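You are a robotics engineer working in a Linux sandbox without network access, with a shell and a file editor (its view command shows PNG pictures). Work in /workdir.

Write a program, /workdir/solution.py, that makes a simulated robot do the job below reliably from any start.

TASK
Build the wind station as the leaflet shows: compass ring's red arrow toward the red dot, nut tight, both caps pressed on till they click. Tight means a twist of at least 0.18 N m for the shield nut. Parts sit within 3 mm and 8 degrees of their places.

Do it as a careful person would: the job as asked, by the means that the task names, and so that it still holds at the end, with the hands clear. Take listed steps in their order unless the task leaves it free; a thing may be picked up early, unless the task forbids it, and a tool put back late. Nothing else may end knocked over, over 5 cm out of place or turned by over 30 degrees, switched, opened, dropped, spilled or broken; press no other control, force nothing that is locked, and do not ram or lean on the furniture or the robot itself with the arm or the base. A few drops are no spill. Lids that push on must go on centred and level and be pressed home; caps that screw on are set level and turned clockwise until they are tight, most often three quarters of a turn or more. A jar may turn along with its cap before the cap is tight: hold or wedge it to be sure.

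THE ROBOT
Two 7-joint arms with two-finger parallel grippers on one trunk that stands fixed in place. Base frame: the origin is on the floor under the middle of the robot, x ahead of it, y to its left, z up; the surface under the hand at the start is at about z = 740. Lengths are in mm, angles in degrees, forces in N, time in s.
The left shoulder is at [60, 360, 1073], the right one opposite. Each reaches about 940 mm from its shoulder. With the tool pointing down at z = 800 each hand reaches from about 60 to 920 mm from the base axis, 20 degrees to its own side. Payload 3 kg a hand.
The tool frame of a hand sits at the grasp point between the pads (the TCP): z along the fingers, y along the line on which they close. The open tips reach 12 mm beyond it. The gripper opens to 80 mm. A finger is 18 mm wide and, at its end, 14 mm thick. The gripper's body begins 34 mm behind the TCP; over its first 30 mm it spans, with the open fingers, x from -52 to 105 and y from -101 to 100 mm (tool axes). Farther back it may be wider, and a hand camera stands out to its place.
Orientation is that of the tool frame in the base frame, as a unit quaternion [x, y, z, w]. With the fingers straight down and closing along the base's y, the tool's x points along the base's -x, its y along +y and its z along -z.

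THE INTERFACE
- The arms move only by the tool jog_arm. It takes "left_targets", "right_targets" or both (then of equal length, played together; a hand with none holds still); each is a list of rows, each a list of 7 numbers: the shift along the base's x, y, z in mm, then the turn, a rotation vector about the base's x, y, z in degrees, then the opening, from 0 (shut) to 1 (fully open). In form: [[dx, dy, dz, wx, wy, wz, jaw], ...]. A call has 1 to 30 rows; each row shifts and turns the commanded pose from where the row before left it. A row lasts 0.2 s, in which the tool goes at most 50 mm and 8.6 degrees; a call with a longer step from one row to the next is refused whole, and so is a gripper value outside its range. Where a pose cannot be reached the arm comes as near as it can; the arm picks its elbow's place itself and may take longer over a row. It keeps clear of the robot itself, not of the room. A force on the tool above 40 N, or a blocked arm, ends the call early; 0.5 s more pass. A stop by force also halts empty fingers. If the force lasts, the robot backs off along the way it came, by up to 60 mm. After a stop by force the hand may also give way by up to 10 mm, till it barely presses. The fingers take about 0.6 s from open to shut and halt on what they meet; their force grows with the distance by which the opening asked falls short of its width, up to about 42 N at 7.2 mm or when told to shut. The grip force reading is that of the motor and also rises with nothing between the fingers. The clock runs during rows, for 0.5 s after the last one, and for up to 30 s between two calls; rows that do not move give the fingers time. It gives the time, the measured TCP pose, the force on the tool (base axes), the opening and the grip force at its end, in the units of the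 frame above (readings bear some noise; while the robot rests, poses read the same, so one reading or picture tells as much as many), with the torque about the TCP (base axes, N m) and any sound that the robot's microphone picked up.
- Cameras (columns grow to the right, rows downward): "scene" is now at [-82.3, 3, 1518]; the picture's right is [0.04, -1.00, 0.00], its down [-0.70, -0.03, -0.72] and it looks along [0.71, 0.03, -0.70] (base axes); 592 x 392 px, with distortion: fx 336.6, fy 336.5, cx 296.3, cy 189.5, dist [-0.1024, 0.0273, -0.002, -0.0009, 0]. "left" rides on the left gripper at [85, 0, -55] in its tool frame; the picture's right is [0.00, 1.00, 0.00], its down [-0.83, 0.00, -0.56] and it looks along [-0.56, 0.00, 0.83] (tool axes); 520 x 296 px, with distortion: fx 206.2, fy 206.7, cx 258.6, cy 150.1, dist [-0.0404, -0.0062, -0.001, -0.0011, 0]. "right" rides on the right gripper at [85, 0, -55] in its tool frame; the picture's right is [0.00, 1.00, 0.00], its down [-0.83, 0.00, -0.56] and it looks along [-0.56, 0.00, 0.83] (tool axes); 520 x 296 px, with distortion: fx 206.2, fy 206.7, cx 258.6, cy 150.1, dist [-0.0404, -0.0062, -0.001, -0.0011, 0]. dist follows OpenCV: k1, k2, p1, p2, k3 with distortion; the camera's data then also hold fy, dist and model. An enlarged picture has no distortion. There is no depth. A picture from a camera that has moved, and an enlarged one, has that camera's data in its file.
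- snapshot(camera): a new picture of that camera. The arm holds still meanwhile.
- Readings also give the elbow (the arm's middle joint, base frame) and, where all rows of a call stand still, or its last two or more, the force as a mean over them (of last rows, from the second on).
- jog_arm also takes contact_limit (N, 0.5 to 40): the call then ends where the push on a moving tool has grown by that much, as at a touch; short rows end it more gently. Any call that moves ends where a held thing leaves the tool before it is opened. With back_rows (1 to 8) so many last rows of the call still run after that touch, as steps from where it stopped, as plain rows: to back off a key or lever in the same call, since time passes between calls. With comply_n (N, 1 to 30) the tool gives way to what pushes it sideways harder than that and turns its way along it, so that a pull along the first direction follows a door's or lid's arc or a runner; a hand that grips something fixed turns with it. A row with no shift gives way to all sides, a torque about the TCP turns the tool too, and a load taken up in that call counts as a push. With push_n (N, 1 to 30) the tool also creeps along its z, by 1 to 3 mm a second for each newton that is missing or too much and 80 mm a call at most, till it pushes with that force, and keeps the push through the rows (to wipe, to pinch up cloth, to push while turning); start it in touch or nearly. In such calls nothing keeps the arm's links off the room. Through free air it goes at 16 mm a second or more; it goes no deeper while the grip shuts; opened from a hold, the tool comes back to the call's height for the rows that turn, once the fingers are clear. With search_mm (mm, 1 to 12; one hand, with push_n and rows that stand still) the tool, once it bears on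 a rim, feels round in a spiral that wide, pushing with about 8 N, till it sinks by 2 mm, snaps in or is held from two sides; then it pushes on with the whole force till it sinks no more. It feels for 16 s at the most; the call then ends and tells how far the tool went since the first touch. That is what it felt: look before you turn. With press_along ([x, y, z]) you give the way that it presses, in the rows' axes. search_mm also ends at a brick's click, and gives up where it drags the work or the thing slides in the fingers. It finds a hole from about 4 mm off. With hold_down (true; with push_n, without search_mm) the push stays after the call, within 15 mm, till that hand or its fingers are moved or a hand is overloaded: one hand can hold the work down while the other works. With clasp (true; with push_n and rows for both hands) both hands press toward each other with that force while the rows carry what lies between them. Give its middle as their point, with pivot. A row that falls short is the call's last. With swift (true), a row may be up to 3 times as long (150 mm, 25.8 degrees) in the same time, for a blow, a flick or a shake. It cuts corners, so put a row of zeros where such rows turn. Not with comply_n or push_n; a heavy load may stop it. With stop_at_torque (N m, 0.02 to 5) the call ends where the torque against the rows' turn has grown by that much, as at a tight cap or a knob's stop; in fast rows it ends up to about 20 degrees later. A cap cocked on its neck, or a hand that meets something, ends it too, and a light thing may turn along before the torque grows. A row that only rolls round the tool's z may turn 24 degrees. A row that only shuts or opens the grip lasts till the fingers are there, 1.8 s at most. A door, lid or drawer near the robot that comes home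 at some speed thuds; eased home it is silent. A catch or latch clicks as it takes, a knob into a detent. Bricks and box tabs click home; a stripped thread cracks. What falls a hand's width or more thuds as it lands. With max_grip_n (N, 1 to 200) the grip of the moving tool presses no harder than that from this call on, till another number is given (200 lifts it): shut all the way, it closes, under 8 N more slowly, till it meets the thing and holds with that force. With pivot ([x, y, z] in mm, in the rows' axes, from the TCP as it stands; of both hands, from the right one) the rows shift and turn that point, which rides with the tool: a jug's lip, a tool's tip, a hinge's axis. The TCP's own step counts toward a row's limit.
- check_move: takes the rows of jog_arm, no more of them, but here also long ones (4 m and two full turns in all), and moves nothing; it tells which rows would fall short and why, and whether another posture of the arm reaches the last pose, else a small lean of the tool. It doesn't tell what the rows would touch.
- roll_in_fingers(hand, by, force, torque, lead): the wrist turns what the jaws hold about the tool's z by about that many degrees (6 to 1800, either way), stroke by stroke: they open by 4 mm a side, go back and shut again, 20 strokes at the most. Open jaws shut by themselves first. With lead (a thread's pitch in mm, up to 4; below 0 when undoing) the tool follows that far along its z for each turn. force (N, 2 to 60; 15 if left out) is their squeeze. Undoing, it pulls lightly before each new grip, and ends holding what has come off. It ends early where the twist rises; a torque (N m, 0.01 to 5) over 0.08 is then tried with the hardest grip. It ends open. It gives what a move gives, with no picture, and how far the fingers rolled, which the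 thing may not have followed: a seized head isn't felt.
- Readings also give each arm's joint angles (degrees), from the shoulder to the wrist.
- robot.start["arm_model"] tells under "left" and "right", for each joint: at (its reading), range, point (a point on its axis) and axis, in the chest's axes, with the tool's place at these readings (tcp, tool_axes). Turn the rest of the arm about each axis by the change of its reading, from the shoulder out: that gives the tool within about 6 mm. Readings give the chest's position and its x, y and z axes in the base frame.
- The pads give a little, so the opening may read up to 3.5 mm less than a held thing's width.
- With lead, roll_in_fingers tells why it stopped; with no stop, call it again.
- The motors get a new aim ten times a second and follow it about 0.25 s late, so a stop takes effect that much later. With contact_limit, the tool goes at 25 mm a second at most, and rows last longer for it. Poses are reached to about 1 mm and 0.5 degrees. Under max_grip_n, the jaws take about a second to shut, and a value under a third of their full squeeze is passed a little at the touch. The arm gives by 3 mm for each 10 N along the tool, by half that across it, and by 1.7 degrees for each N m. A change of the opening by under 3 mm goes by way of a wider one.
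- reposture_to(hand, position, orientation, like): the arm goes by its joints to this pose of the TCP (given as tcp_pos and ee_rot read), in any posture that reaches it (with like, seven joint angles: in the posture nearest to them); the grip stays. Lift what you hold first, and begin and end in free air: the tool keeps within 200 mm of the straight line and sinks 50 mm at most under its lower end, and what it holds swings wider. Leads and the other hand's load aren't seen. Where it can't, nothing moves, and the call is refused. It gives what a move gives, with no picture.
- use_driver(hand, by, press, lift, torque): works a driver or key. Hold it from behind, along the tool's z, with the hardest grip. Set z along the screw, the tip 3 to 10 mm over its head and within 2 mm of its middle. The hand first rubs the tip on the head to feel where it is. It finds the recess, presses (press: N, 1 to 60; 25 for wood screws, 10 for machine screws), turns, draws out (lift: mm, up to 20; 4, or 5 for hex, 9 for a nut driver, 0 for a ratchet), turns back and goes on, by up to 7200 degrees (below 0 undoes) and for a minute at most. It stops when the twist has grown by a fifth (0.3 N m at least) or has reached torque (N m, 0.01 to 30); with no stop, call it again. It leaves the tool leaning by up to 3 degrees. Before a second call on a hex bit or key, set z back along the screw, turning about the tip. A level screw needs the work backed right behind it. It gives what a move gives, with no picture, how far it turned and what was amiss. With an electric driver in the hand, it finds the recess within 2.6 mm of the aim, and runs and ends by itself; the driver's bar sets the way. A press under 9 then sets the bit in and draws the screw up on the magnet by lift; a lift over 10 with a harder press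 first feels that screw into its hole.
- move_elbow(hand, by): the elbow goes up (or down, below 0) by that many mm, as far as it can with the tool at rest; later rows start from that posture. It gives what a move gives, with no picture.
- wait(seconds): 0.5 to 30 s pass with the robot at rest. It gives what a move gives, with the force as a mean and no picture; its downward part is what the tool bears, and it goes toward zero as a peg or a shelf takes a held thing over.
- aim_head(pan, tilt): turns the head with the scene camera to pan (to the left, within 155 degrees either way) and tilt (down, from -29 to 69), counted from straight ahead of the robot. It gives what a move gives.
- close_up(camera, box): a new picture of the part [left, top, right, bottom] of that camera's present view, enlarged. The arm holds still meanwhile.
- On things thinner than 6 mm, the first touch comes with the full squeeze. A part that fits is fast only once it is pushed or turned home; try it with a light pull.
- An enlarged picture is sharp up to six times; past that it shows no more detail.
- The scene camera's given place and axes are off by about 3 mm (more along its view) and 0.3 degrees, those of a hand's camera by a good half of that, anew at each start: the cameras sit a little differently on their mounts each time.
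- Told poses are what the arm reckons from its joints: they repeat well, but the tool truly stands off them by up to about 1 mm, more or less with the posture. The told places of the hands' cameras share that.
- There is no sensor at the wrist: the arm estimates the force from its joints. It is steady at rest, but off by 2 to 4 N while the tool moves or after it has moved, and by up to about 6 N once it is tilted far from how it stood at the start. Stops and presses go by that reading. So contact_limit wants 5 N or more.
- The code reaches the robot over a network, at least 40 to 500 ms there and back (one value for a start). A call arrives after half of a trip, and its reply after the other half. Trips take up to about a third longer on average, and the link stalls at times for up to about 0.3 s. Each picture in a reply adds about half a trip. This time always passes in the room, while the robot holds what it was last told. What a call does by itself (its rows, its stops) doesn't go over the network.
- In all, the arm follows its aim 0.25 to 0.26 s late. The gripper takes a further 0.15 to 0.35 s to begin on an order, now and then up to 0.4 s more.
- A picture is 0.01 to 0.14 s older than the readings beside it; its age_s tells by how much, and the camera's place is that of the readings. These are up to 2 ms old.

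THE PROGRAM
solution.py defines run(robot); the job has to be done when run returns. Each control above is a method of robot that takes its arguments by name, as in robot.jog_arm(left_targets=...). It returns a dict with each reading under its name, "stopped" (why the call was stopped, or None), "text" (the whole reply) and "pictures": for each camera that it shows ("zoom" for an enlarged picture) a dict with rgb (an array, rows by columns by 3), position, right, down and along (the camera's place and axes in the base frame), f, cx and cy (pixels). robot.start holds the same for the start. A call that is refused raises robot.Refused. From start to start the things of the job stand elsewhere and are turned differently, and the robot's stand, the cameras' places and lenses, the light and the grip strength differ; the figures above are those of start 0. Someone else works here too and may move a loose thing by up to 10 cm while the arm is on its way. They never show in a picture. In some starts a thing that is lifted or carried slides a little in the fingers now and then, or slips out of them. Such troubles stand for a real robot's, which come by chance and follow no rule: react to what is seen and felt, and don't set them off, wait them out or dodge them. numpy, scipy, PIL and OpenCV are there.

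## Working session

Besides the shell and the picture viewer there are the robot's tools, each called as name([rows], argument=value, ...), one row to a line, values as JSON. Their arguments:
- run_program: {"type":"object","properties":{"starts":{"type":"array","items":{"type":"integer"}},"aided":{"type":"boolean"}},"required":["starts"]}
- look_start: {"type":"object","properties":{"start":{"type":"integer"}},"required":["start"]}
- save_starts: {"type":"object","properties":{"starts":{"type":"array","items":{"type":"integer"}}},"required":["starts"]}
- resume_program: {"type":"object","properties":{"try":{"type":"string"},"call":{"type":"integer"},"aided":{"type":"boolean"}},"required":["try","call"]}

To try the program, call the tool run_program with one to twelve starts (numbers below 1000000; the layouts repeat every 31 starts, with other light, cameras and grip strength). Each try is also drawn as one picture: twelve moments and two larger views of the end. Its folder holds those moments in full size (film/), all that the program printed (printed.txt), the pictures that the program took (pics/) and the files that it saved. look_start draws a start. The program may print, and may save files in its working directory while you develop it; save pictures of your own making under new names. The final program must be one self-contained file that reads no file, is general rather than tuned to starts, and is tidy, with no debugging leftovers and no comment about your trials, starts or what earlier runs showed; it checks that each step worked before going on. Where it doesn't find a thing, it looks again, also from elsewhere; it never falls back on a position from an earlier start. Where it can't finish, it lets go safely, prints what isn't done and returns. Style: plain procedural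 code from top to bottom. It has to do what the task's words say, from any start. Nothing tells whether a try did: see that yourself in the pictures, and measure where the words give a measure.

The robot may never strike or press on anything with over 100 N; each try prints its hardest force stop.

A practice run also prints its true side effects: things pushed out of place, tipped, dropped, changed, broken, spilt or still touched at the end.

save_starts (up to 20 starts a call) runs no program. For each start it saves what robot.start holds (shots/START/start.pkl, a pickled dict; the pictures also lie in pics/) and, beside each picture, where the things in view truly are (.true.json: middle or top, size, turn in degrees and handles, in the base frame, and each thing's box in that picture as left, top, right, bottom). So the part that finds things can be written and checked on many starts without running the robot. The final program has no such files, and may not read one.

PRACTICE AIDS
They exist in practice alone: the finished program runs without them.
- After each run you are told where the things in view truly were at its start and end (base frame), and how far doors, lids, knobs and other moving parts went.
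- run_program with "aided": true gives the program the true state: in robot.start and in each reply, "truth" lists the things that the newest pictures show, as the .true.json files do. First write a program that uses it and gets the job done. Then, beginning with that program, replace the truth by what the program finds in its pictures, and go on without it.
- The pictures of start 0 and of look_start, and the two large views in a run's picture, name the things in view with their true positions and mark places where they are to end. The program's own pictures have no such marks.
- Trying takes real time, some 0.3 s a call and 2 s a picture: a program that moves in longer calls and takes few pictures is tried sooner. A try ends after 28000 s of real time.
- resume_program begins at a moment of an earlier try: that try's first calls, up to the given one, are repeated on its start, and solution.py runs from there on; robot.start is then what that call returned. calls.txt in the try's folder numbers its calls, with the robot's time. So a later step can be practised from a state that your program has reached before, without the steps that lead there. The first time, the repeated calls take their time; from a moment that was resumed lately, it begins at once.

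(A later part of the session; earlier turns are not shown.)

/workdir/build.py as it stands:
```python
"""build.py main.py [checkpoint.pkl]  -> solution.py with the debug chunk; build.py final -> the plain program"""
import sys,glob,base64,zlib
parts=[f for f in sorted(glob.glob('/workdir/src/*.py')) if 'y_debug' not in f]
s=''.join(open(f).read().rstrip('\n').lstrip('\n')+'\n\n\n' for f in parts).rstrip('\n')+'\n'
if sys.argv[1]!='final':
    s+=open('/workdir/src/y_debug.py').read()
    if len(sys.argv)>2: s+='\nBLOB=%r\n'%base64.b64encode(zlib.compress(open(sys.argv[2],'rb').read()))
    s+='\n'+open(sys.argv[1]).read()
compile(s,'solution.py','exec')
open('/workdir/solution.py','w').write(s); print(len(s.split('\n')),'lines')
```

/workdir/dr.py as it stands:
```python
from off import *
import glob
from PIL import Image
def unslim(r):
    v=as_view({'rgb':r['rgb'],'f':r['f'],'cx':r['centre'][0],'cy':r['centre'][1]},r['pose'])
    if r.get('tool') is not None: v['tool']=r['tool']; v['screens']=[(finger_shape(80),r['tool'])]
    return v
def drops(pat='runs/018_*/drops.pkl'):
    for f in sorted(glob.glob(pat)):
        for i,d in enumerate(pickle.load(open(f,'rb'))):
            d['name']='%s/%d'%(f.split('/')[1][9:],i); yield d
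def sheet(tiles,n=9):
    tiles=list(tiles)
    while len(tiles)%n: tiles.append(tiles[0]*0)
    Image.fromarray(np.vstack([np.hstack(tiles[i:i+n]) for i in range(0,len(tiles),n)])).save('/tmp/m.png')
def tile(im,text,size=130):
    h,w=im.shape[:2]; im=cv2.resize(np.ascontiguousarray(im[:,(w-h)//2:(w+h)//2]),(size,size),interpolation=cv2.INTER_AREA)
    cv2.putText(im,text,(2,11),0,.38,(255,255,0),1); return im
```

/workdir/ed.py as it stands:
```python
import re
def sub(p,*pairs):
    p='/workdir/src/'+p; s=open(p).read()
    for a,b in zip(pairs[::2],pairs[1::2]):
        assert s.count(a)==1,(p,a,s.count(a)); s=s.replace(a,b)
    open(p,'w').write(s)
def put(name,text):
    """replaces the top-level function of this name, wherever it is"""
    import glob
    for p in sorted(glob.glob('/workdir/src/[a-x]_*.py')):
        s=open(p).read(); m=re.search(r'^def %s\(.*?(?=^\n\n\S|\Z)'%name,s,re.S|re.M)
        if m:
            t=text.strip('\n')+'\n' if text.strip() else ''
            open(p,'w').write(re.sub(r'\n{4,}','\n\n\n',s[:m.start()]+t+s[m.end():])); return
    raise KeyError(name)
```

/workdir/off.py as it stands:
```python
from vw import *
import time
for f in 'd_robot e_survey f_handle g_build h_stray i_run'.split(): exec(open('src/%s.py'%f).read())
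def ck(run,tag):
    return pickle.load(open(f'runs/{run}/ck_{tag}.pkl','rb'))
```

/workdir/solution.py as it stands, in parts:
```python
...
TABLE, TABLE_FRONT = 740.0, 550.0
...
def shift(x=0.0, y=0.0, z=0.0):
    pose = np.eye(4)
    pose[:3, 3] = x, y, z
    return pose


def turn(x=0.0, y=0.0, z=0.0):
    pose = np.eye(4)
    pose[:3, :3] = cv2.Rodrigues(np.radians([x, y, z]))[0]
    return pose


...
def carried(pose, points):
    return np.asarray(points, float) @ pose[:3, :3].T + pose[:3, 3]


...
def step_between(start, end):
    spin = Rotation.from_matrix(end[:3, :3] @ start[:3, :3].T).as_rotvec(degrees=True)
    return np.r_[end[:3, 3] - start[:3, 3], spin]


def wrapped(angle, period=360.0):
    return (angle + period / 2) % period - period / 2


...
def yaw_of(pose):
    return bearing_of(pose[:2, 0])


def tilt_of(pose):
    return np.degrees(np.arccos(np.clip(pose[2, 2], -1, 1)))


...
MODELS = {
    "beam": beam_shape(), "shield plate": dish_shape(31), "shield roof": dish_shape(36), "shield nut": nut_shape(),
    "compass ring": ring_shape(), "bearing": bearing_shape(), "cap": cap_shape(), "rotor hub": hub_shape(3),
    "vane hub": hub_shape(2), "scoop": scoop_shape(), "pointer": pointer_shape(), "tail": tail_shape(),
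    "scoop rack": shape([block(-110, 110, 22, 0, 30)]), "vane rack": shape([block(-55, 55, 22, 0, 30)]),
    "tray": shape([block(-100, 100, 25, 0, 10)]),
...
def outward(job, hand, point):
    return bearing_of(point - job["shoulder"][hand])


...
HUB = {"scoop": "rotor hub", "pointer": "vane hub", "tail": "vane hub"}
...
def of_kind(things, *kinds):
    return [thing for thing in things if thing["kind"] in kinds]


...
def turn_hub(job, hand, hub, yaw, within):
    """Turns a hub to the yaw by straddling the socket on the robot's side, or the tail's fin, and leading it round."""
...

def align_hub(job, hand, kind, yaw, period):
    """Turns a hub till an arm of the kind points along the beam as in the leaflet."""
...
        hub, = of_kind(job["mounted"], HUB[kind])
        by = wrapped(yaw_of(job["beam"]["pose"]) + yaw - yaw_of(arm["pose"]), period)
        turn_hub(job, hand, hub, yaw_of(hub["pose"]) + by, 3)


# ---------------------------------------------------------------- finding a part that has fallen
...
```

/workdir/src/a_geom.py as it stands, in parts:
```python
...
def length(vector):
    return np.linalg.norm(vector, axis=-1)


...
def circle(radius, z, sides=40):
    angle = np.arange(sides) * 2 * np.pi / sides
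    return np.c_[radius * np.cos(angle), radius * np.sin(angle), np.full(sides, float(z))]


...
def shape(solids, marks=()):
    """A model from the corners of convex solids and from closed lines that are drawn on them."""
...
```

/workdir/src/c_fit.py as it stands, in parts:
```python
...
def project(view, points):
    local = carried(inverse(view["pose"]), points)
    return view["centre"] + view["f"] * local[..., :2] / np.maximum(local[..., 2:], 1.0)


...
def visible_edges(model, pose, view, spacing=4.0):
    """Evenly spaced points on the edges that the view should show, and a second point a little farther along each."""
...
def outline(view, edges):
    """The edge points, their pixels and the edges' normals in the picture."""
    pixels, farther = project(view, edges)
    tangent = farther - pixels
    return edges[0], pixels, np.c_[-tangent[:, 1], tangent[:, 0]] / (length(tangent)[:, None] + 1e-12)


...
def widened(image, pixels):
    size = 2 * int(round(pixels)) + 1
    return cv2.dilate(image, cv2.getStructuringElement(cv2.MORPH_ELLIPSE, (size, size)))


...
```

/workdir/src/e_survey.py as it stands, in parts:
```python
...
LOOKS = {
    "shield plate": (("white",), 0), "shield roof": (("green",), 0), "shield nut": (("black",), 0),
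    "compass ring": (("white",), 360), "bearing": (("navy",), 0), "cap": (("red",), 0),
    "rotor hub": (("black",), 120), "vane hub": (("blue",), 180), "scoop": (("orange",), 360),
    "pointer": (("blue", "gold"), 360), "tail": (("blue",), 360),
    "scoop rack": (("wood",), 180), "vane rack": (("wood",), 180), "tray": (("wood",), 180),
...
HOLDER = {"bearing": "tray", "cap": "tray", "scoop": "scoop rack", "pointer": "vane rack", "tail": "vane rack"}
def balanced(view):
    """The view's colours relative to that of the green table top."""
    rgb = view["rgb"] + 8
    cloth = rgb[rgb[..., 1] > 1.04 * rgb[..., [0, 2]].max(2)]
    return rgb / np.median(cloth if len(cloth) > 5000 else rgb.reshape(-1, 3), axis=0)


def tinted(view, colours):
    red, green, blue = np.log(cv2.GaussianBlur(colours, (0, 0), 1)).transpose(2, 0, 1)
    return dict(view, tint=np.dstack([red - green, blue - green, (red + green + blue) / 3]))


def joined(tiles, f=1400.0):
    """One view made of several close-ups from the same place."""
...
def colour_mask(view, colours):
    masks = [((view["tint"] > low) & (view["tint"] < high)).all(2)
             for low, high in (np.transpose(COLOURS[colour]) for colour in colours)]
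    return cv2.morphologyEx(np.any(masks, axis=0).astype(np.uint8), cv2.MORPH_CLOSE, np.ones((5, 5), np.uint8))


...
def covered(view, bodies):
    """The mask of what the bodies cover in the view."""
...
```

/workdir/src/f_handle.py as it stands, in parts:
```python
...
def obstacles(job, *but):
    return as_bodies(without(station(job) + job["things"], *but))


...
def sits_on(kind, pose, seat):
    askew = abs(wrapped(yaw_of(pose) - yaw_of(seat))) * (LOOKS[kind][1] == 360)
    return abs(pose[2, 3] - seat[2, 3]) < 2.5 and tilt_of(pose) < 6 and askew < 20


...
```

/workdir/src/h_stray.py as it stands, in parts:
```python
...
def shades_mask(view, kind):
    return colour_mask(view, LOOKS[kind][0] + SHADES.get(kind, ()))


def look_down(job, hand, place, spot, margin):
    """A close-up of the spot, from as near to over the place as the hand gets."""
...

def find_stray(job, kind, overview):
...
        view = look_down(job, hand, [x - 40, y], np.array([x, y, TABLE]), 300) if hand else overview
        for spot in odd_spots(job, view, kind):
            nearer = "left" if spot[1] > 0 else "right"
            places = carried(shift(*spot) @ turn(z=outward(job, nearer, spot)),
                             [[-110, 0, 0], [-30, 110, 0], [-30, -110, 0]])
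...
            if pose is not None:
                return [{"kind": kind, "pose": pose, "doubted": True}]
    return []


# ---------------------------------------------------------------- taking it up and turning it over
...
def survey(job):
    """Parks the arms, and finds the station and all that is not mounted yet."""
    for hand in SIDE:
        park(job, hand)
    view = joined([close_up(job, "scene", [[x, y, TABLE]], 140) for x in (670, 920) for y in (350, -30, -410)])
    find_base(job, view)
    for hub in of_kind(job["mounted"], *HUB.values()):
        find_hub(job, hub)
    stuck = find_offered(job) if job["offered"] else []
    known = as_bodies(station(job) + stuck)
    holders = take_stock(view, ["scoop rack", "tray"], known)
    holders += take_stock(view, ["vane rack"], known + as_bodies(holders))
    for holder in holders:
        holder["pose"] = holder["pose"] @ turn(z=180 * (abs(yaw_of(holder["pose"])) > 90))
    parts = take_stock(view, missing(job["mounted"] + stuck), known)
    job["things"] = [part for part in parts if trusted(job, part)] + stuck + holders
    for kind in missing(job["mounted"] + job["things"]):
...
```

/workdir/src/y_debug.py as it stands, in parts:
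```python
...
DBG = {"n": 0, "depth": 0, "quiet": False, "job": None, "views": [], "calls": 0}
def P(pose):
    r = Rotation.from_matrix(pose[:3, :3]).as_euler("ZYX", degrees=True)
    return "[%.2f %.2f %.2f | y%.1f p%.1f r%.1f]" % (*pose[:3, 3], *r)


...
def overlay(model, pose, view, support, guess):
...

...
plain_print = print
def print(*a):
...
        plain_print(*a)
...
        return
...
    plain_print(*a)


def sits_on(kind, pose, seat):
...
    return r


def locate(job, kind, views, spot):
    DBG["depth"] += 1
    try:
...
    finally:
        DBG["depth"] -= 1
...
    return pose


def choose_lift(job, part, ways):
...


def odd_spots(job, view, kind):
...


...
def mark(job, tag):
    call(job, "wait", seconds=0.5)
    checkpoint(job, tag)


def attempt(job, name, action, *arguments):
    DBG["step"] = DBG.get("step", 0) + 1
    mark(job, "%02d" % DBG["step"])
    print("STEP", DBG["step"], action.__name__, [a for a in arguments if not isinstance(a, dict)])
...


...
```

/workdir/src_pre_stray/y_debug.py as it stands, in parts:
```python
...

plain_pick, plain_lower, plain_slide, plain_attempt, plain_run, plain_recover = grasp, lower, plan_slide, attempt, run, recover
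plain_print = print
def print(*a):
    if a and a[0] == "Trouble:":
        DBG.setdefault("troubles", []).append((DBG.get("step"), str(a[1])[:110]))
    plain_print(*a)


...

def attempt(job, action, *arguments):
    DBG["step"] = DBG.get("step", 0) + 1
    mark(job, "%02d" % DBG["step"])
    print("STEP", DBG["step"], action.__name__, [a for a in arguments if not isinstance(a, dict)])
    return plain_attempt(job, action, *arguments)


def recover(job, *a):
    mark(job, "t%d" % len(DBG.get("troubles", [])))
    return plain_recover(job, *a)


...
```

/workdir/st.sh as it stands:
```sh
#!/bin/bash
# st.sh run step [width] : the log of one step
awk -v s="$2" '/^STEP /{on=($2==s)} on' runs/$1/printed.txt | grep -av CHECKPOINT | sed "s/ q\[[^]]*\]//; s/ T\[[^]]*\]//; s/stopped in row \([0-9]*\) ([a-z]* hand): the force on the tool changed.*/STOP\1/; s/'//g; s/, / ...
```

```bash
cd /workdir && cat > /tmp/p1.py <<'EOF'
import sys; sys.path.insert(0,'/workdir')
from ed import *
put('align_hub','''
def align_hub(job, hand, kind, yaw, period):
    """Turns a hub till an arm of the kind points along the beam as in the leaflet."""
    for arm in of_kind(job["mounted"], kind)[:1]:
        hub, = of_kind(job["mounted"], HUB[kind])
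        by = wrapped(yaw_of(job["beam"]["pose"]) + yaw - yaw_of(arm["pose"]), period)
        turn_hub(job, hand, hub, yaw_of(hub["pose"]) + by, 3)
''')
put('find_stray','''
def find_stray(job, kind, overview):
    """Looks closely at the odd spots of the overview, then at those that the hands find. Gives a list of one or none."""
    lookouts = ("right", 860, -170), ("left", 860, 130), ("right", 660, -300), ("left", 660, 300)
    for hand, x, y in ((None, 0, 0),) + lookouts:
        view = look_down(job, hand, [x - 40, y], np.array([x, y, TABLE]), 300) if hand else overview
        for spot in odd_spots(job, view, kind):
            nearer = "left" if spot[1] > 0 else "right"
            places = carried(shift(*spot) @ turn(z=outward(job, nearer, spot)),
                             [[-110, 0, 0], [-30, 110, 0], [-30, -110, 0]])
            views = [look_down(job, nearer, place, spot, MODELS[kind]["radius"] + 28) for place in places]
            pose = locate(job, kind, views, spot)
            if pose is not None:
                return [{"kind": kind, "pose": pose, "doubted": True}]
    return []
''')
sub('h_stray.py','''        find_stray(job, kind, view)''','''        job["things"] += find_stray(job, kind, view)''')
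sub('y_debug.py',
'plain_pick, plain_lower, plain_slide, plain_attempt, plain_run, plain_recover = grasp, lower, plan_slide, attempt, run, recover',
'plain_pick, plain_lower, plain_slide, plain_attempt, plain_run, plain_recover = grasp, lower, plan_slide, attempt, run, let_go\nplain_sits, plain_locate, plain_lift, plain_spots = sits_on, locate, choose_lift, odd_spots',
'''    if a and a[0] == "Trouble:":
        DBG.setdefault("troubles", []).append((DBG.get("step"), str(a[1])[:110]))
    plain_print(*a)
''','''    if a and str(a[0]).startswith("Trouble with"):
        DBG.setdefault("troubles", []).append((DBG.get("step"), a[0].split(": ", 1)[1][:90]))
        plain_print(*a)
        mark(DBG["job"], "t%d" % len(DBG["troubles"]))
        return
    if a and str(a[0]).startswith("Not done"):
        DBG.setdefault("troubles", []).append(a[0][:60])
    plain_print(*a)


def sits_on(kind, pose, seat):
    r = plain_sits(kind, pose, seat)
    print("SITS", kind, r, step_between(seat, pose).round(1).tolist())
    return r


def locate(job, kind, views, spot):
    DBG["depth"] += 1
    try:
        pose = plain_locate(job, kind, views, spot)
    finally:
        DBG["depth"] -= 1
    print("LOCATE", kind, spot.round().tolist(), None if pose is None else (P(pose), round(tilt_of(pose))))
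    for v in views:
        overlay(MODELS[kind], shift(z=-500) if pose is None else pose, v, 0, shift(*spot))
    return pose


def choose_lift(job, part, ways):
    hand, way, pose = plain_lift(job, part, ways)
    print("LIFT", part["kind"], hand, "w %.1f" % way["width"], way["suits"], "lean %.0f" % (180 - tilt_of(pose)), P(pose))
    return hand, way, pose


def odd_spots(job, view, kind):
    spots = plain_spots(job, view, kind)
    print("SPOTS", kind, [s[:2].round().tolist() for s in spots])
    return spots
''',
'''def attempt(job, action, *arguments):''','''def attempt(job, name, action, *arguments):''',
'''    return plain_attempt(job, action, *arguments)


def recover(job, *a):
    mark(job, "t%d" % len(DBG.get("troubles", [])))
    return plain_recover(job, *a)
''','''    return plain_attempt(job, name, action, *arguments)
''')
EOF
python3 /tmp/p1.py && python3 build.py e0.py && python3 -m pyflakes solution.py 2>&1 | head; awk 'length>120{print FILENAME": "FNR": "length}' src/[a-x]*.py; cat d26.py | head -40; cat dims.py | head -20
```

```text
2029 lines
python3.13: No module named pyflakes
src/g_build.py: 47: 121
src/h_stray.py: 77: 121
src/h_stray.py: 169: 121
src/h_stray.py: 317: 121
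src/i_run.py: 35: 123
src/i_run.py: 110: 122
import os; os.environ['OMP_NUM_THREADS']='1'; os.environ['OPENBLAS_NUM_THREADS']='1'
from dr import *
import sys,multiprocessing as mp
exec(open('loc.py').read()); cv2.setNumThreads(1)
def tinted(v):
    rgb=v['rgb']+8; cloth=rgb[rgb[...,1]>1.04*rgb[...,[0,2]].max(2)]
    r,g,b=np.log(cv2.GaussianBlur(rgb/np.median(cloth if len(cloth)>5000 else rgb.reshape(-1,3),axis=0),(0,0),1)).transpose(2,0,1)
    return dict(v,tint=np.dstack([r-g,b-g,(r+g+b)/3]))
def one(d):
    V=[tinted(unslim(r)) for r in d['views']]; t=time.time(); k=d['kind']
    known=[(MODELS[a],p) for a,p in d['known']]
    spot=np.array(d['true']['centre'])+np.random.default_rng(1).uniform(-8,8,3)
    fits=locate(k,V,spot,known); p,q,sc=fits[0]
    alt=[f[2]/max(sc,1e-6) for f in fits if np.degrees(np.arccos(np.clip(f[0][:3,2]@p[:3,2],-1,1)))>15]
    low=carried(p,MODELS[k]['corners'])[:,2].min()-TABLE
    im=V[0]['rgb'].astype(np.uint8)
    for u,w in outline(V[0],visible_edges(MODELS[k],p,V[0]))[1].round().astype(int): cv2.circle(im,(int(u),int(w)),1,(255,0,255),-1)
    bad=min(abs(tilt_of(p)-d['true']['tilt']),abs(180-tilt_of(p)-d['true']['tilt']) if k=='bearing' else 999)>4 or q<.55
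    return '%s %s %.2f(%.2f) t%.0f/%d z%.0f %.0fs%s'%(d['name'],k[-5:],q,max(alt,default=0),tilt_of(p),d['true']['tilt'],low,time.time()-t,' BAD'*int(bad)),tile(im,d['name']+' %.2f'%q,160) if bad else None
if __name__=='__main__':
    D=sorted([d for d in drops() if d['true'] and (len(sys.argv)<2 or any(a in d['kind'] or a==d['name'] for a in sys.argv[1:]))],key=lambda d:d['kind'])
    R=mp.Pool(2).map(one,D,1)
    print('; '.join(r[0] for r in R)); T=[r[1] for r in R if r[1] is not None]
    if T: sheet(T,8)
from dev import *
exec(open('src/a_geom.py').read()); PIXEL_ORIGIN=0.0; FAINT_EDGE=2.0; exec(open('src/c_fit.py').read()); exec(open('src/b_models.py').read())
def draw(view,bodies,scale=1):
    im=cv2.resize(view['rgb'].astype(np.uint8),None,fx=scale,fy=scale,interpolation=cv2.INTER_CUBIC)
    for m,T in bodies:
        _,px,_=outline(m,T,view,4)
        for u,v in ((px+.5)*scale-.5).round().astype(int): im[v,u]=(255,0,255); im[v,u+1]=(255,255,0)
    return im
def tool(p):
    T=np.eye(4);T[:3,:3]=Rotation.from_quat(p['rot']).as_matrix();T[:3,3]=p['tcp'];return T
def bundle(items,x,sig,reaches=(14,10,8,6,4,3,3,2,2,2)):
    """items: (build(x)->(solids,marks), pose(x), view, cam(x))"""
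    keys=[k for k in x if sig.get(k,3)>0]; x0=dict(x)
    for reach in reaches:
        A=[];b=[]
        for build,pose,view,cam in items:
            m=shape(*build(x)); view['pose']=cam(x); T=pose(x)
            pairs,fr=edge_samples(m,T,view,3); pts,px,n=outline(m,T,view,3)
            d,c=nearest_edges(view,px,n,reach); w=np.sqrt(c/(1+(d/(reach/3))**2))/1.0
            J=np.zeros((len(d),len(keys)))
```

```bash
cd /workdir && cat > lint.py <<'EOF'
import ast,builtins,symtable,sys,collections,re
s=open('/workdir/solution.py').read()
top=symtable.symtable(s,'solution.py','exec'); G={x.get_name() for x in top.get_symbols() if x.is_assigned() or x.is_imported() or x.is_namespace()}
used=collections.Counter()
def walk(t):
    for x in t.get_symbols():
        if x.is_global() and x.is_referenced():
            used[x.get_name()]+=1
            if x.get_name() not in G and not hasattr(builtins,x.get_name()): print('UNDEFINED',x.get_name(),'in',t.get_name())
    for c in t.get_children(): walk(c)
walk(top)
print('unused globals:',sorted(g for g in G if not used[g] and len(re.findall(r'\b'+g+r'\b',s))<2))
tree=ast.parse(s); sig={}
for f in tree.body:
    if isinstance(f,ast.FunctionDef):
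        a=f.args; sig[f.name]=(len(a.args)-len(a.defaults),99 if a.vararg else len(a.args),[x.arg for x in a.args])
        names=collections.Counter(n.id for n in ast.walk(f) if isinstance(n,ast.Name) and isinstance(n.ctx,ast.Load))
        for n in {n.id for n in ast.walk(f) if isinstance(n,ast.Name) and isinstance(n.ctx,ast.Store)}|{x.arg for x in a.args}:
            if not names[n] and n!='_': print('unused local',n,'in',f.name)
            if n in G and n in sig|{g.name:0 for g in tree.body if isinstance(g,ast.FunctionDef)}: print('shadows',n,'in',f.name)
for c in ast.walk(tree):
    if isinstance(c,ast.Call) and isinstance(c.func,ast.Name) and c.func.id in sig and not any(isinstance(a,ast.Starred) for a in c.args):
        lo,hi,names=sig[c.func.id]; n=len(c.args)+sum(k.arg in names for k in c.keywords)
        if not lo<=n<=hi: print('ARGS',c.func.id,c.lineno)
for i,l in enumerate(s.split('\n')):
    if len(l)>120: print('long',i+1,len(l))
EOF
python3 build.py final && python3 lint.py; python3 build.py e0.py
```

```text
1837 lines
unused globals: ['run']
shadows pick in nearest_edges
shadows across in edge_maps
long 1212 121
long 1428 121
long 1520 121
long 1668 121
long 1733 123
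long 1808 122
2029 lines
```

run_program(starts=[63,65,66,69], aided=true)

```text
start 63: the program ran to its end; ended at 1056 s after 477 calls; force stops 0; side effects: none; picture: runs/020_start63/film.png
truly, at the start (base frame, mm): spindle bearing middle [596.0, 71.0, 753.0], turned -85.0 degrees; spindle bearing middle [600.0, 21.0, 753.0], turned -85.0 degrees; rotor hub middle [613.0, 168.0, 752.0], turned -85.0 degrees; wind scoop middle [665.0, 311.0, 775.0], turned 83.0 degrees; wind scoop middle [740.0, 302.0, 775.0], turned 83.0 degrees; wind scoop middle [814.0, 292.0, 775.0], turned 83.0 degrees; compass ring middle [629.0, -180.0, 745.0], turned -53.0 degrees; vane hub middle [773.0, -390.0, 752.0], turned -59.0 degrees; vane tail middle [928.0, -333.0, 785.0], turned -59.0 degrees; vane pointer middle [870.0, -353.0, 768.0], turned -59.0 degrees; shield plate middle [731.0, 72.0, 751.0], turned -84.0 degrees; shield plate middle [731.0, -24.0, 751.0], turned -81.0 degrees; shield plate middle [736.0, -115.0, 751.0], turned -90.0 degrees; shield roof middle [690.0, -293.0, 751.0], turned -91.0 degrees; spindle cap middle [604.0, -28.0, 758.0], turned -85.0 degrees; spindle cap middle [609.0, -78.0, 758.0], turned -85.0 degrees
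truly, at the end (base frame, mm): spindle bearing middle [829.0, 103.0, 809.0], turned -67.0 degrees; spindle bearing middle [829.0, -167.0, 809.0], turned -123.0 degrees; rotor hub middle [825.0, 105.0, 825.0], turned 148.0 degrees; wind scoop middle [882.0, 124.0, 836.0], turned 28.0 degrees; wind scoop middle [785.0, 138.0, 836.0], turned 148.0 degrees; wind scoop middle [821.0, 46.0, 836.0], turned -92.0 degrees; compass ring middle [829.0, -167.0, 783.0], turned 90.0 degrees; vane hub middle [829.0, -167.0, 825.0], turned -90.0 degrees; vane tail middle [830.0, -226.0, 846.0], turned -90.0 degrees; vane pointer middle [830.0, -121.0, 829.0], turned 90.0 degrees; shield plate middle [829.0, -32.0, 812.0], turned -98.0 degrees; shield plate middle [830.0, -32.0, 794.0], turned -81.0 degrees; shield plate middle [830.0, -32.0, 776.0], turned -90.0 degrees; shield roof middle [829.0, -32.0, 830.0], turned -76.0 degrees; spindle cap middle [830.0, 103.0, 846.0], turned -70.0 degrees; spindle cap middle [829.0, -167.0, 846.0], turned -40.0 degrees
is built.
 1055.9 r wai [480.3, -499.2, 979.9] F[1.0, -2.4, -2.7] T[0.32, 0.17, -0.06] w46.0 g0 q[-57, -14, 39, 145, 12, 46, -137] {'seconds': 0.5} 
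CHECKPOINT end clock 1055.9




























































































































































































































































































































































































































































































































































































































































































































































































































































































































































































































































































































































































































































































































































































































































































































































































































































































































































































































































































































































































































































































































































































































































































































































































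 TROUBLES None step 26

start 65: the program ran to its end; ended at 1335 s after 528 calls; force stops 0; side effects: none; picture: runs/020_start65/film.png
truly, at the start (base frame, mm): spindle bearing middle [638.0, 56.0, 753.0], turned -92.0 degrees; spindle bearing middle [637.0, 6.0, 753.0], turned -92.0 degrees; rotor hub middle [640.0, 133.0, 752.0], turned -101.0 degrees; wind scoop middle [760.0, 320.0, 775.0], turned 93.0 degrees; wind scoop middle [835.0, 324.0, 775.0], turned 93.0 degrees; wind scoop middle [910.0, 328.0, 775.0], turned 93.0 degrees; compass ring middle [616.0, -183.0, 745.0], turned -54.0 degrees; vane hub middle [645.0, -332.0, 752.0], turned -74.0 degrees; vane tail middle [900.0, -297.0, 785.0], turned -101.0 degrees; vane pointer middle [843.0, -274.0, 768.0], turned -101.0 degrees; shield plate middle [725.0, 48.0, 751.0], turned -89.0 degrees; shield plate middle [722.0, -41.0, 751.0], turned -89.0 degrees; shield plate middle [735.0, -193.0, 751.0], turned -86.0 degrees; shield roof middle [730.0, -299.0, 751.0], turned -89.0 degrees; spindle cap middle [635.0, -44.0, 758.0], turned -92.0 degrees; spindle cap middle [633.0, -94.0, 758.0], turned -92.0 degrees
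truly, at the end (base frame, mm): spindle bearing middle [830.0, 104.0, 809.0], turned -72.0 degrees; spindle bearing middle [830.0, -166.0, 809.0], turned -43.0 degrees; rotor hub middle [835.0, 107.0, 825.0], turned 29.0 degrees; wind scoop middle [883.0, 127.0, 836.0], turned 29.0 degrees; wind scoop middle [785.0, 139.0, 836.0], turned 149.0 degrees; wind scoop middle [823.0, 48.0, 836.0], turned -91.0 degrees; compass ring middle [830.0, -165.0, 783.0], turned 90.0 degrees; vane hub middle [830.0, -166.0, 825.0], turned -91.0 degrees; vane tail middle [830.0, -224.0, 846.0], turned -91.0 degrees; vane pointer middle [831.0, -119.0, 829.0], turned 89.0 degrees; shield plate middle [830.0, -30.0, 812.0], turned -46.0 degrees; shield plate middle [830.0, -31.0, 794.0], turned -90.0 degrees; shield plate middle [830.0, -30.0, 776.0], turned -86.0 degrees; shield roof middle [830.0, -30.0, 830.0], turned -75.0 degrees; spindle cap middle [830.0, 105.0, 846.0], turned -78.0 degrees; spindle cap middle [830.0, -165.0, 846.0], turned -77.0 degrees
: 0.5} 
CHECKPOINT end clock 1334.3





















































































































































































































































































































































































































































































































































































































































































































































































































































































































































































































































































































































































































































































































































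






































































































































































































































































































































































































































































































































































































































































































































































































































































































































































































































 TROUBLES [(6, 'the shield plate is not where it was'), (13, 'a move of the left hand was stopped in row 1 (left hand): the held thing left the tool; th')] step 26

start 66: the program ran to its end; ended at 1074 s after 536 calls; force stops 0; side effects: none; picture: runs/020_start66/film.png
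truly, at the start (base frame, mm): spindle bearing middle [628.0, 37.0, 753.0], turned -94.0 degrees; spindle bearing middle [625.0, -13.0, 753.0], turned -94.0 degrees; rotor hub middle [728.0, 159.0, 752.0], turned -104.0 degrees; wind scoop middle [721.0, 298.0, 775.0], turned 80.0 degrees; wind scoop middle [795.0, 285.0, 775.0], turned 80.0 degrees; wind scoop middle [869.0, 271.0, 775.0], turned 80.0 degrees; compass ring middle [643.0, -198.0, 745.0], turned -52.0 degrees; vane hub middle [578.0, -220.0, 752.0], turned -88.0 degrees; vane tail middle [924.0, -387.0, 785.0], turned -79.0 degrees; vane pointer middle [862.0, -386.0, 768.0], turned -79.0 degrees; shield plate middle [710.0, 50.0, 751.0], turned -92.0 degrees; shield plate middle [734.0, -47.0, 751.0], turned -91.0 degrees; shield plate middle [725.0, -125.0, 751.0], turned -90.0 degrees; shield roof middle [732.0, -300.0, 751.0], turned -68.0 degrees; spindle cap middle [622.0, -63.0, 758.0], turned -94.0 degrees; spindle cap middle [619.0, -113.0, 758.0], turned -94.0 degrees
truly, at the end (base frame, mm): spindle bearing middle [830.0, 103.0, 809.0], turned -89.0 degrees; spindle bearing middle [829.0, -167.0, 809.0], turned -43.0 degrees; rotor hub middle [830.0, 98.0, 825.0], turned -90.0 degrees; wind scoop middle [882.0, 125.0, 836.0], turned 30.0 degrees; wind scoop middle [784.0, 136.0, 836.0], turned 150.0 degrees; wind scoop middle [824.0, 46.0, 836.0], turned -90.0 degrees; compass ring middle [829.0, -167.0, 783.0], turned 90.0 degrees; vane hub middle [830.0, -168.0, 825.0], turned -91.0 degrees; vane tail middle [829.0, -226.0, 846.0], turned -91.0 degrees; vane pointer middle [831.0, -121.0, 829.0], turned 89.0 degrees; shield plate middle [830.0, -33.0, 812.0], turned -106.0 degrees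; shield plate middle [830.0, -32.0, 794.0], turned -94.0 degrees; shield plate middle [829.0, -33.0, 776.0], turned -91.0 degrees; shield roof middle [830.0, -33.0, 830.0], turned -57.0 degrees; spindle cap middle [830.0, 103.0, 846.0], turned -79.0 degrees; spindle cap middle [829.0, -167.0, 846.0], turned -78.0 degrees
ion is built.
 1073.5 r wai [480.1, -500.0, 980.1] F[0.7, -1.0, 1.9] T[0.02, 0.07, 0.0] w46.1 g0 q[-17, -10, -1, 145, 0, 45, -128] {'seconds': 0.5} 
CHECKPOINT end clock 1073.5











































































































































































































































































































































































































































































































































































































































































































































































































































































































































































































































































































































































































































































































































































































































































































































































































































































































































































































































































































































































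
















































































































































































































































































































































































































 TROUBLES None step 26

start 69: the program ran to its end; ended at 1058 s after 529 calls; force stops 0; side effects: none; picture: runs/020_start69/film.png
truly, at the start (base frame, mm): spindle bearing middle [645.0, 46.0, 753.0], turned -96.0 degrees; spindle bearing middle [640.0, -4.0, 753.0], turned -96.0 degrees; rotor hub middle [666.0, 172.0, 752.0], turned -94.0 degrees; wind scoop middle [793.0, 305.0, 775.0], turned 118.0 degrees; wind scoop middle [859.0, 340.0, 775.0], turned 118.0 degrees; wind scoop middle [926.0, 375.0, 775.0], turned 118.0 degrees; compass ring middle [628.0, -197.0, 745.0], turned -66.0 degrees; vane hub middle [622.0, -286.0, 752.0], turned -59.0 degrees; vane tail middle [895.0, -319.0, 785.0], turned -92.0 degrees; vane pointer middle [836.0, -305.0, 768.0], turned -92.0 degrees; shield plate middle [727.0, 91.0, 751.0], turned -96.0 degrees; shield plate middle [728.0, -20.0, 751.0], turned -93.0 degrees; shield plate middle [721.0, -163.0, 751.0], turned -94.0 degrees; shield roof middle [746.0, -285.0, 751.0], turned -90.0 degrees; spindle cap middle [635.0, -54.0, 758.0], turned -96.0 degrees; spindle cap middle [630.0, -103.0, 758.0], turned -96.0 degrees
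truly, at the end (base frame, mm): spindle bearing middle [832.0, 103.0, 809.0], turned -79.0 degrees; spindle bearing middle [830.0, -167.0, 809.0], turned -45.0 degrees; rotor hub middle [836.0, 105.0, 825.0], turned 28.0 degrees; wind scoop middle [884.0, 124.0, 836.0], turned 28.0 degrees; wind scoop middle [787.0, 138.0, 836.0], turned 148.0 degrees; wind scoop middle [823.0, 46.0, 836.0], turned -92.0 degrees; compass ring middle [830.0, -167.0, 783.0], turned 90.0 degrees; vane hub middle [830.0, -167.0, 825.0], turned -91.0 degrees; vane tail middle [830.0, -226.0, 846.0], turned -91.0 degrees; vane pointer middle [832.0, -121.0, 829.0], turned 89.0 degrees; shield plate middle [831.0, -32.0, 812.0], turned -112.0 degrees; shield plate middle [831.0, -32.0, 794.0], turned -94.0 degrees; shield plate middle [831.0, -32.0, 776.0], turned -94.0 degrees; shield roof middle [831.0, -32.0, 830.0], turned -76.0 degrees; spindle cap middle [832.0, 103.0, 846.0], turned -80.0 degrees; spindle cap middle [830.0, -167.0, 846.0], turned -81.0 degrees
n is built.
 1058.3 r wai [480.1, -499.9, 980.0] F[0.5, -0.3, 1.7] T[0.04, 0.01, -0.03] w46.0 g0 q[-18, -11, -1, 145, 0, 45, -128] {'seconds': 0.5} 
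CHECKPOINT end clock 1058.3




























































































































































































































































































































































































































































































































































































































































































































































































































































































































































































































































































































































































































































































































































































































































































































































































































































































































































































































































































































































































































































































































































































































































































































































































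 TROUBLES None step 26
```

```bash
cd /workdir && cp -r src src_020 && cat > sits.py <<'EOF'
import glob,re,sys,collections,ast,numpy as np
D=collections.defaultdict(list)
for f in sum((glob.glob('runs/%s*/printed.txt'%a) for a in sys.argv[1:]),[]):
    for l in open(f):
        m=re.match(r'SITS (.*) (True|False) (\[.*\])',l)
        if m: D[m[1]].append(ast.literal_eval(m[3])+[m[2]=='True'])
for k,v in D.items():
    v=np.array(v,float); print(k,len(v),'fail',int((v[:,6]==0).sum()),'dz %.1f..%.1f mean %.1f'%(v[:,2].min(),v[:,2].max(),v[:,2].mean()),'xy %.1f'%np.hypot(v[:,0],v[:,1]).max(),'tilt %.1f'%np.hypot(v[:,3],v[:,4]).max(),'yaw %.1f'%abs(v[:,5]).max())
EOF
python3 sits.py 020; ./st.sh 020_start65 13 130 | grep -av "^[0-9.]* [lr] \[" | cut -c1-220 | head -50
```

```text
shield plate 12 fail 0 dz -0.6..0.0 mean -0.2 xy 0.9 tilt 0.5 yaw 0.0
shield roof 4 fail 0 dz -1.4..-0.6 mean -0.9 xy 0.3 tilt 0.3 yaw 0.0
shield nut 4 fail 0 dz -1.0..-0.3 mean -0.6 xy 0.7 tilt 0.7 yaw 0.0
compass ring 4 fail 0 dz -0.5..0.1 mean -0.2 xy 0.7 tilt 0.5 yaw 0.2
bearing 8 fail 0 dz -0.3..0.7 mean 0.4 xy 0.8 tilt 0.5 yaw 0.0
rotor hub 4 fail 0 dz -0.6..-0.2 mean -0.3 xy 0.3 tilt 0.7 yaw 0.2
vane hub 4 fail 0 dz -1.0..-0.1 mean -0.4 xy 0.5 tilt 0.4 yaw 0.5
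scoop 12 fail 0 dz 0.1..1.4 mean 0.8 xy 1.1 tilt 1.1 yaw 2.2
tail 5 fail 1 dz -3.4..-0.9 mean -1.7 xy 1.2 tilt 0.4 yaw 1.3
pointer 4 fail 0 dz -0.4..0.9 mean 0.3 xy 1.5 tilt 0.7 yaw 0.9
STEP 13 mount [left,rotor hub]
FIT 74 rotor hub 0.82 [641.38 138.12 739.98 | y19.2 p0.0 r0.0] d=[-0.9,0.0,-0.0,0.0,0.0,-0.1] none
PLAN left rotor hub [636.51 112.61 756.40 | y79.2 p-15.0 r180.0] w 16.7 grip [-12.98 -22.49 16.42 | y60.0 p-15.0 r180.0]
Trouble with the rotor hub: a move of the left hand was stopped in row 1 (left hand): the held thing left the tool; the commanded 
689.1 l wai [636.3,112.4,782.4] F[0.6,0.4,-0.7] w0.0 g17 {seconds: 0.5} 
STOCK 75 2 [(tray,[637.0,-19.0],0.0),(scoop rack,[831.0,293.0],0.0)]
STOCK 76 1 [(vane rack,[878.0,-259.0],0.0)]
STOCK 77 9 [(vane hub,[647.0,-331.0],0.0),(rotor hub,[642.0,138.0],0.0),(cap,[635.0,-94.0],0.0),(cap,[636.0,-44.0],0.0),(scoop,[83
SPOTS rotor hub [[633.0,133.0],[852.0,614.0],[885.0,339.0]]
LOCATE rotor hub [633.0,133.0,758.0] ([641.14 136.91 739.53 | y-101.1 p-0.0 r0.1],0)
FIT 78 rotor hub 0.00 [641.14 136.91 739.53 | y-101.1 p-0.0 r0.1] d=[7.8,3.7,-18.5,0.1,-0.1,-101.1] none
FIT 79 rotor hub 0.00 [641.14 136.91 739.53 | y-101.1 p-0.0 r0.1] d=[7.8,3.7,-18.5,0.1,-0.1,-101.1] none
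FIT 80 rotor hub 0.00 [641.14 136.91 739.53 | y-101.1 p-0.0 r0.1] d=[7.8,3.7,-18.5,0.1,-0.1,-101.1] none
FIT 81 rotor hub 0.84 [641.21 137.46 739.52 | y-101.1 p-0.0 r0.1] d=[0.1,0.5,-0.0,-0.0,0.0,0.1] none
PLAN left rotor hub [636.23 111.98 755.95 | y78.9 p-15.0 r180.0] w 16.7 grip [25.97 0.04 16.41 | y180.0 p-15.0 r-179.9]
FIT 82 other 0.66 [830.07 -30.68 739.97 | y-90.1 p0.0 r0.0] d=[-0.2,-0.2,0.0,0.0,0.0,0.0] none
FIT 83 other 0.83 [830.16 -30.60 739.97 | y-90.1 p0.0 r0.0] d=[0.1,0.1,0.0,0.0,0.0,0.0] none
FIT 84 rotor hub 0.77 [20.53 -0.10 22.62 | y179.5 p15.1 r-179.8] d=[-0.3,0.1,-0.1,0.0,-0.1,-0.3] none
FIT 85 rotor hub 0.75 [20.50 -0.14 22.66 | y179.6 p14.9 r-179.9] d=[-0.3,0.1,-0.1,0.1,0.1,-0.2] none
GOAL [805.46 111.09 829.46 | y-15.6 p-15.1 r-179.6]
PART [-0.1,-0.0,-0.2,0.2,0.0,0.1]
FIT 86 rotor hub 0.80 [830.41 104.26 812.71 | y165.0 p-0.4 r-0.1] d=[0.1,-0.1,-2.3,0.2,0.4,0.0] none
SITS rotor hub True [0.1,-0.1,-0.3,0.2,0.4,0.0]
FIT 87 rotor hub 0.79 [830.53 104.15 812.97 | y165.0 p0.0 r0.0] d=[0.2,-0.3,0.0,0.0,0.0,0.1] none
779.8 l wai [805.5,110.9,876.6] F[-0.6,2.4,-1.5] w79.7 g0 {seconds: 0.5} 
```

```bash
cd /workdir && python3 - <<'EOF'
from ed import *
sub('f_handle.py','return abs(pose[2, 3] - seat[2, 3]) < 2.5 and','return -4 < pose[2, 3] - seat[2, 3] < 2.5 and')
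EOF
cat e2.py; python3 - <<'EOF'
from dr import *
d=next(drops()); print({k:(type(v).__name__, len(v) if hasattr(v,'__len__') else '') for k,v in d.items()}); print(d['true']); print([k for k,_ in d['known']])
import collections
print(collections.Counter(d['kind'] for d in drops()))
EOF
```

```text
NAMES = {"bearing": "spindle bearing", "cap": "spindle cap", "scoop": "wind scoop", "pointer": "vane pointer", "tail": "vane tail"}
def slim(v):
    return {"rgb": v["rgb"].clip(0, 255).astype(np.uint8), "pose": v["pose"], "f": v["f"], "centre": v["centre"], "tool": v.get("tool")}
def experiment(robot):
    job = connect(robot)
    rng = np.random.default_rng(int(abs(robot.start["left_tcp_pos"][0] * 10)))
    for hand in SIDE:
        calibrate(job, hand)
    survey(job)
    data = []
    order = [("right", "tail"), ("left", "scoop"), ("right", "pointer"), ("left", "scoop"), ("right", "shield plate"), ("left", "cap"), ("right", "compass ring"),
             ("left", "rotor hub"), ("right", "vane hub"), ("left", "bearing"), ("right", "shield roof"), ("right", "shield nut")]
    for hand, kind in order:
        try:
            parts = sorted(of_kind(job["things"], kind), key=lambda part: length(part["pose"][:3, 3] - job["shoulder"][hand]))
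            post = 0 if kind.startswith("shield") else -POST_X * SIDE[hand]
            if kind in HUB:
                axis = carried(job["beam"]["pose"], [post, 0, 73])
                seat, parts, top = shift(*axis) @ turn(z=outward(job, hand, axis)) @ shift(SOCKET_X, 0, SOCKET_Z), parts[:1], PEG
                for rack in of_kind(job["things"], HOLDER[kind]):
                    if choose_grip(job, [hand], parts, seat)["merit"] < 3:
                        fetch_rack(job, hand, rack, parts[0], seat)
            else:
                seat, top = job["beam"]["pose"] @ shift(post, 0, SEATS[kind][0]) @ turn(z=-90), SEATS[kind][1]
            seat = pick(job, hand, parts, seat)
            hand = job["load"]["hand"]
            over = raised(seat @ inverse(job["load"]["held"]), max(top, 70 * (kind == "compass ring")) + 16 + 12 * (kind in HUB))
            over = shift(*carried(turn(z=yaw_of(over)), [-30, 0, 0])) @ over
            first = at_level(job["aim"][hand], TABLE + 75)
            poses = way_to(job, hand, first, over, 40)
            move(job, hand, first)
            k = rng.integers(0, len(poses))
            poses = poses[:k + 3]
            play(job, hand, poses, [0] * k + [min(job["load"]["width"] + 16, 80)] * (len(poses) - k))
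            call(job, "wait", seconds=1)
            where = tool_pose(job, hand)
            job["load"] = None
            move(job, hand, at_level(job["aim"][hand], HIGH), gap=80)
            for h in SIDE:
                park(job, h)
            truth = call(job, "snapshot", camera="scene").get("truth", [])
            mine = [t for t in truth if t["name"] == NAMES.get(kind, kind)]
            old = [t["pose"][:2, 3] for t in of_kind(job["things"], kind)] + [d["true"]["centre"][:2] for d in data if d["kind"] == kind and d["true"]]
            mine = [t for t in mine if all(length(np.array(t["centre"][:2]) - o) > (36 if kind == "scoop" and t["tilt"] < 8 else 5) for o in old)]
            spot = np.array(mine[0]["centre"]) if mine else np.r_[where[:2, 3], TABLE + 10]
            head = [slim(close_up(job, "scene", [[x, y, TABLE]], 140)) for x in (670, 920) for y in (350, -30, -410) if abs(y - spot[1]) < 260 and abs(x - spot[0]) < 200]
            print("DROP", kind, where[:3, 3].round(), [(t["centre"], t["tilt"], t["foot_top_z"]) for t in mine])
            views = []
            look = "left" if spot[1] > 0 else "right"
            az = outward(job, look, spot)
            for off in ((-110, 0), (-30, 110), (-30, -110)):
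                pose = leaning(np.r_[spot[:2], TABLE + 165] + carried(turn(z=az), [*off, 0]), az, 34)
                while ease(job, look, pose) < 8:
                    pose = shift(*carried(turn(z=az), [-10, 0, 0])) @ pose
                travel(job, look, pose, 80)
                views.append(slim(close_up(job, look, [spot], MODELS[kind]["radius"] + (25 if mine else 70))))
            data.append({"kind": kind, "true": mine[0] if mine else None, "from": where, "head": head, "views": views, "truth": truth,
                         "known": [(t["kind"], t["pose"]) for t in station(job) + job["things"]]})
            pickle.dump(data, open("drops.pkl", "wb"))
        except Mishap as e:
            print("Trouble:", e)
            job["load"] = None
            for h in SIDE:
                job["aim"][h] = tool_pose(job, h)
                feel(job, h, at_level(job["aim"][h], HIGH), gap=80, stride=15)
def run(robot):
    guarded(experiment, robot)
{'kind': ('str', 4), 'true': ('dict', 6), 'from': ('ndarray', 4), 'head': ('list', 2), 'views': ('list', 3), 'truth': ('list', 16), 'known': ('list', 20), 'name': ('str', 4)}
{'name': 'vane tail', 'centre': [919.0, -181.0, 744.0], 'size': [77.0, 13.0, 60.0], 'yaw': -12.0, 'tilt': 89, 'foot_top_z': [734.0, 755.0]}
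['beam', 'vane hub', 'rotor hub', 'shield roof', 'shield plate', 'shield plate', 'shield plate', 'cap', 'compass ring', 'cap', 'scoop', 'shield nut', 'scoop', 'scoop', 'pointer', 'bearing', 'bearing', 'tray', 'scoop rack', 'vane rack']
Counter({'scoop': 11, 'cap': 6, 'rotor hub': 6, 'vane hub': 6, 'bearing': 6, 'shield roof': 6, 'shield nut': 6, 'pointer': 5, 'shield plate': 5, 'compass ring': 5, 'tail': 4})
```

```bash
cd /workdir && cat > d28.py <<'EOF'
import os; os.environ['OMP_NUM_THREADS']='1'; os.environ['OPENBLAS_NUM_THREADS']='1'
from dr import *
import sys,multiprocessing as mp
cv2.setNumThreads(1)
def one(d):
    job=ck('018_start'+d['name'].split('/')[0],'end'); k=d['kind']
    job['beam']={'kind':'beam','pose':d['known'][0][1]}; job['things']=[{'kind':a,'pose':p,'doubted':False} for a,p in d['known'][1:]]; job['mounted']=[]
    true=np.array(d['true']['centre']); t=time.time()
    spots=odd_spots(job,joined([unslim(r) for r in d['head']]),k) if d['head'] else []
    i=[j for j,s in enumerate(spots) if length((s-true)[:2])<28]
    spot=spots[i[0]] if i else true
    V=[unslim(r) for r in d['views']]; V=[tinted(v,balanced(v)) for v in V]
    p=locate(job,k,V,spot)
    im=V[0]['rgb'].astype(np.uint8)
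    if p is not None:
        for u,w in outline(V[0],visible_edges(MODELS[k],p,V[0]))[1].round().astype(int): cv2.circle(im,(int(u),int(w)),1,(255,0,255),-1)
    bad=p is None or min(abs(tilt_of(p)-d['true']['tilt']),abs(180-tilt_of(p)-d['true']['tilt']) if k=='bearing' else 999)>4
    return '%s %s spot%s t%s/%d%s'%(d['name'],k[-5:],'%d:%.0f'%(i[0],length((spot-true)[:2])) if i else ' NONE%s'%true[:2].astype(int).tolist(),None if p is None else round(tilt_of(p)),d['true']['tilt'],' BAD'*int(bad)),tile(im,d['name'],160) if bad else None,(d['name'],k,None if bad else p,d['known'])
if __name__=='__main__':
    D=sorted([d for d in drops() if d['true'] and (len(sys.argv)<2 or any(a in d['kind'] or a==d['name'] for a in sys.argv[1:]))],key=lambda d:d['kind'])
    R=mp.Pool(2).map(one,D,1)
    print('; '.join(r[0] for r in R)); T=[r[1] for r in R if r[1] is not None]
    if T: sheet(T,8)
    if len(sys.argv)<2: pickle.dump([r[2] for r in R],open('located.pkl','wb'))
EOF
time python3 d28.py
```

```text
33/9 aring spot NONE[728, 94] t180/180; 36/9 aring spot0:10 t177/180; 38/7 aring spot2:15 t9/9; 40/7 aring spot1:17 t1/0; 42/9 aring spot NONE[729, 107] t67/67; 62/7 aring spot NONE[750, 12] t91/90; 33/5 cap spot1:10 t6/0 BAD; 36/5 cap spot1:9 t0/0; 38/3 cap spot1:14 t1/0; 40/4 cap spot0:13 t1/0; 42/5 cap spot1:10 t179/180; 62/3 cap spot2:11 t90/90; 33/6  ring spot NONE[707, -161] t0/0; 36/6  ring spot0:6 t0/0; 38/4  ring spot0:10 t0/0; 42/6  ring spot0:11 t0/0; 62/4  ring spot0:11 t1/0; 33/2 inter spot0:3 t91/90; 36/2 inter spot0:4 t179/180; 38/1 inter spot0:26 t90/90; 40/2 inter spot0:6 t19/19; 42/2 inter spot0:23 t180/180; 33/7 r hub spot2:19 t0/0; 36/7 r hub spot0:4 t1/0; 38/5 r hub spot0:7 t0/0; 40/5 r hub spot0:6 t0/0; 42/7 r hub spot NONE[741, 133] t0/0; 62/5 r hub spot0:17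 t0/0; 33/1 scoop spot0:1 t104/108 BAD; 33/3 scoop spot0:8 t86/85; 36/1 scoop spot0:6 t93/90; 36/3 scoop spot0:14 t91/90; 38/0 scoop spot0:9 t88/90; 40/1 scoop spot0:4 t108/107; 40/3 scoop spot NONE[840, 121] t35/35; 42/1 scoop spot0:19 t77/76; 42/3 scoop spot0:5 t90/90; 62/0 scoop spot0:21 t36/35; 62/1 scoop spot0:9 t93/90; 33/4 plate spot0:16 t0/0; 36/4 plate spot NONE[764, -55] t30/31; 38/2 plate spot NONE[765, -76] t30/31; 42/4 plate spot NONE[794, -36] t10/10; 62/2 plate spot0:19 t0/0; 33/10  roof spot0:8 t0/0; 36/10  roof spot0:7 t162/157 BAD; 38/8  roof spot0:6 t27/27; 40/8  roof spot0:2 t24/24; 42/10  roof spot0:2 t30/30; 62/8  roof spot0:22 t1/0; 33/0 tail spot0:18 t91/89; 36/0 tail spot0:15 t90/89; 40/0 tail spot NONE[928, -258] t88/89; 42/0 tail spot0:21 t90/89; 33/8 e hub spot0:8 t0/0; 36/8 e hub spot0:9 t90/90; 38/6 e hub spot0:11 t90/90; 40/6 e hub spot1:13 t0/0; 42/8 e hub spot0:12 t0/0; 62/6 e hub spot0:13 t90/90
real	4m39.955s
user	8m56.081s
sys	0m3.655s
```

```bash
cd /workdir && cat > d29.py <<'EOF'
from dr import *
import sys
T=[]
for d in drops():
    if d['name'] not in sys.argv[1:]: continue
    job=ck('018_start'+d['name'].split('/')[0],'end'); kind=d['kind']
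    job['beam']={'kind':'beam','pose':d['known'][0][1]}; job['things']=[{'kind':a,'pose':p,'doubted':False} for a,p in d['known'][1:]]; job['mounted']=[]
    true=np.array(d['true']['centre']); view=joined([unslim(r) for r in d['head']])
    supports = of_kind(job["things"], *HOLDER.values()) + [job["beam"]]
    posts = shape(MODELS["beam"]["solids"][1:]), job["beam"]["pose"]
    m0=colour_mask(view, LOOKS[kind][0])
    mask = m0 > widened(covered(view, obstacles(job, *supports) + [posts]), 4)
    mask |= shades_mask(view, kind) > widened(covered(view, obstacles(job)), 5)
    mask = cv2.morphologyEx(np.uint8(mask), cv2.MORPH_OPEN, None)
    u,v=project(view,true).astype(int); box=np.s_[max(v-90,0):v+90,max(u-90,0):u+90]
    im=view['rgb'].clip(0,255).astype(np.uint8); T.append(tile(im[box],d['name']+' '+kind[-6:],180))
    im=im.copy(); im[mask>0]=(255,0,255); T.append(tile(im[box],'',180))
sheet(T,8)
EOF
python3 d29.py 33/9 42/9 62/7 33/6 42/7 40/3 36/4 38/2 42/4 40/0 33/5 62/3
```

```text
(no output)
```

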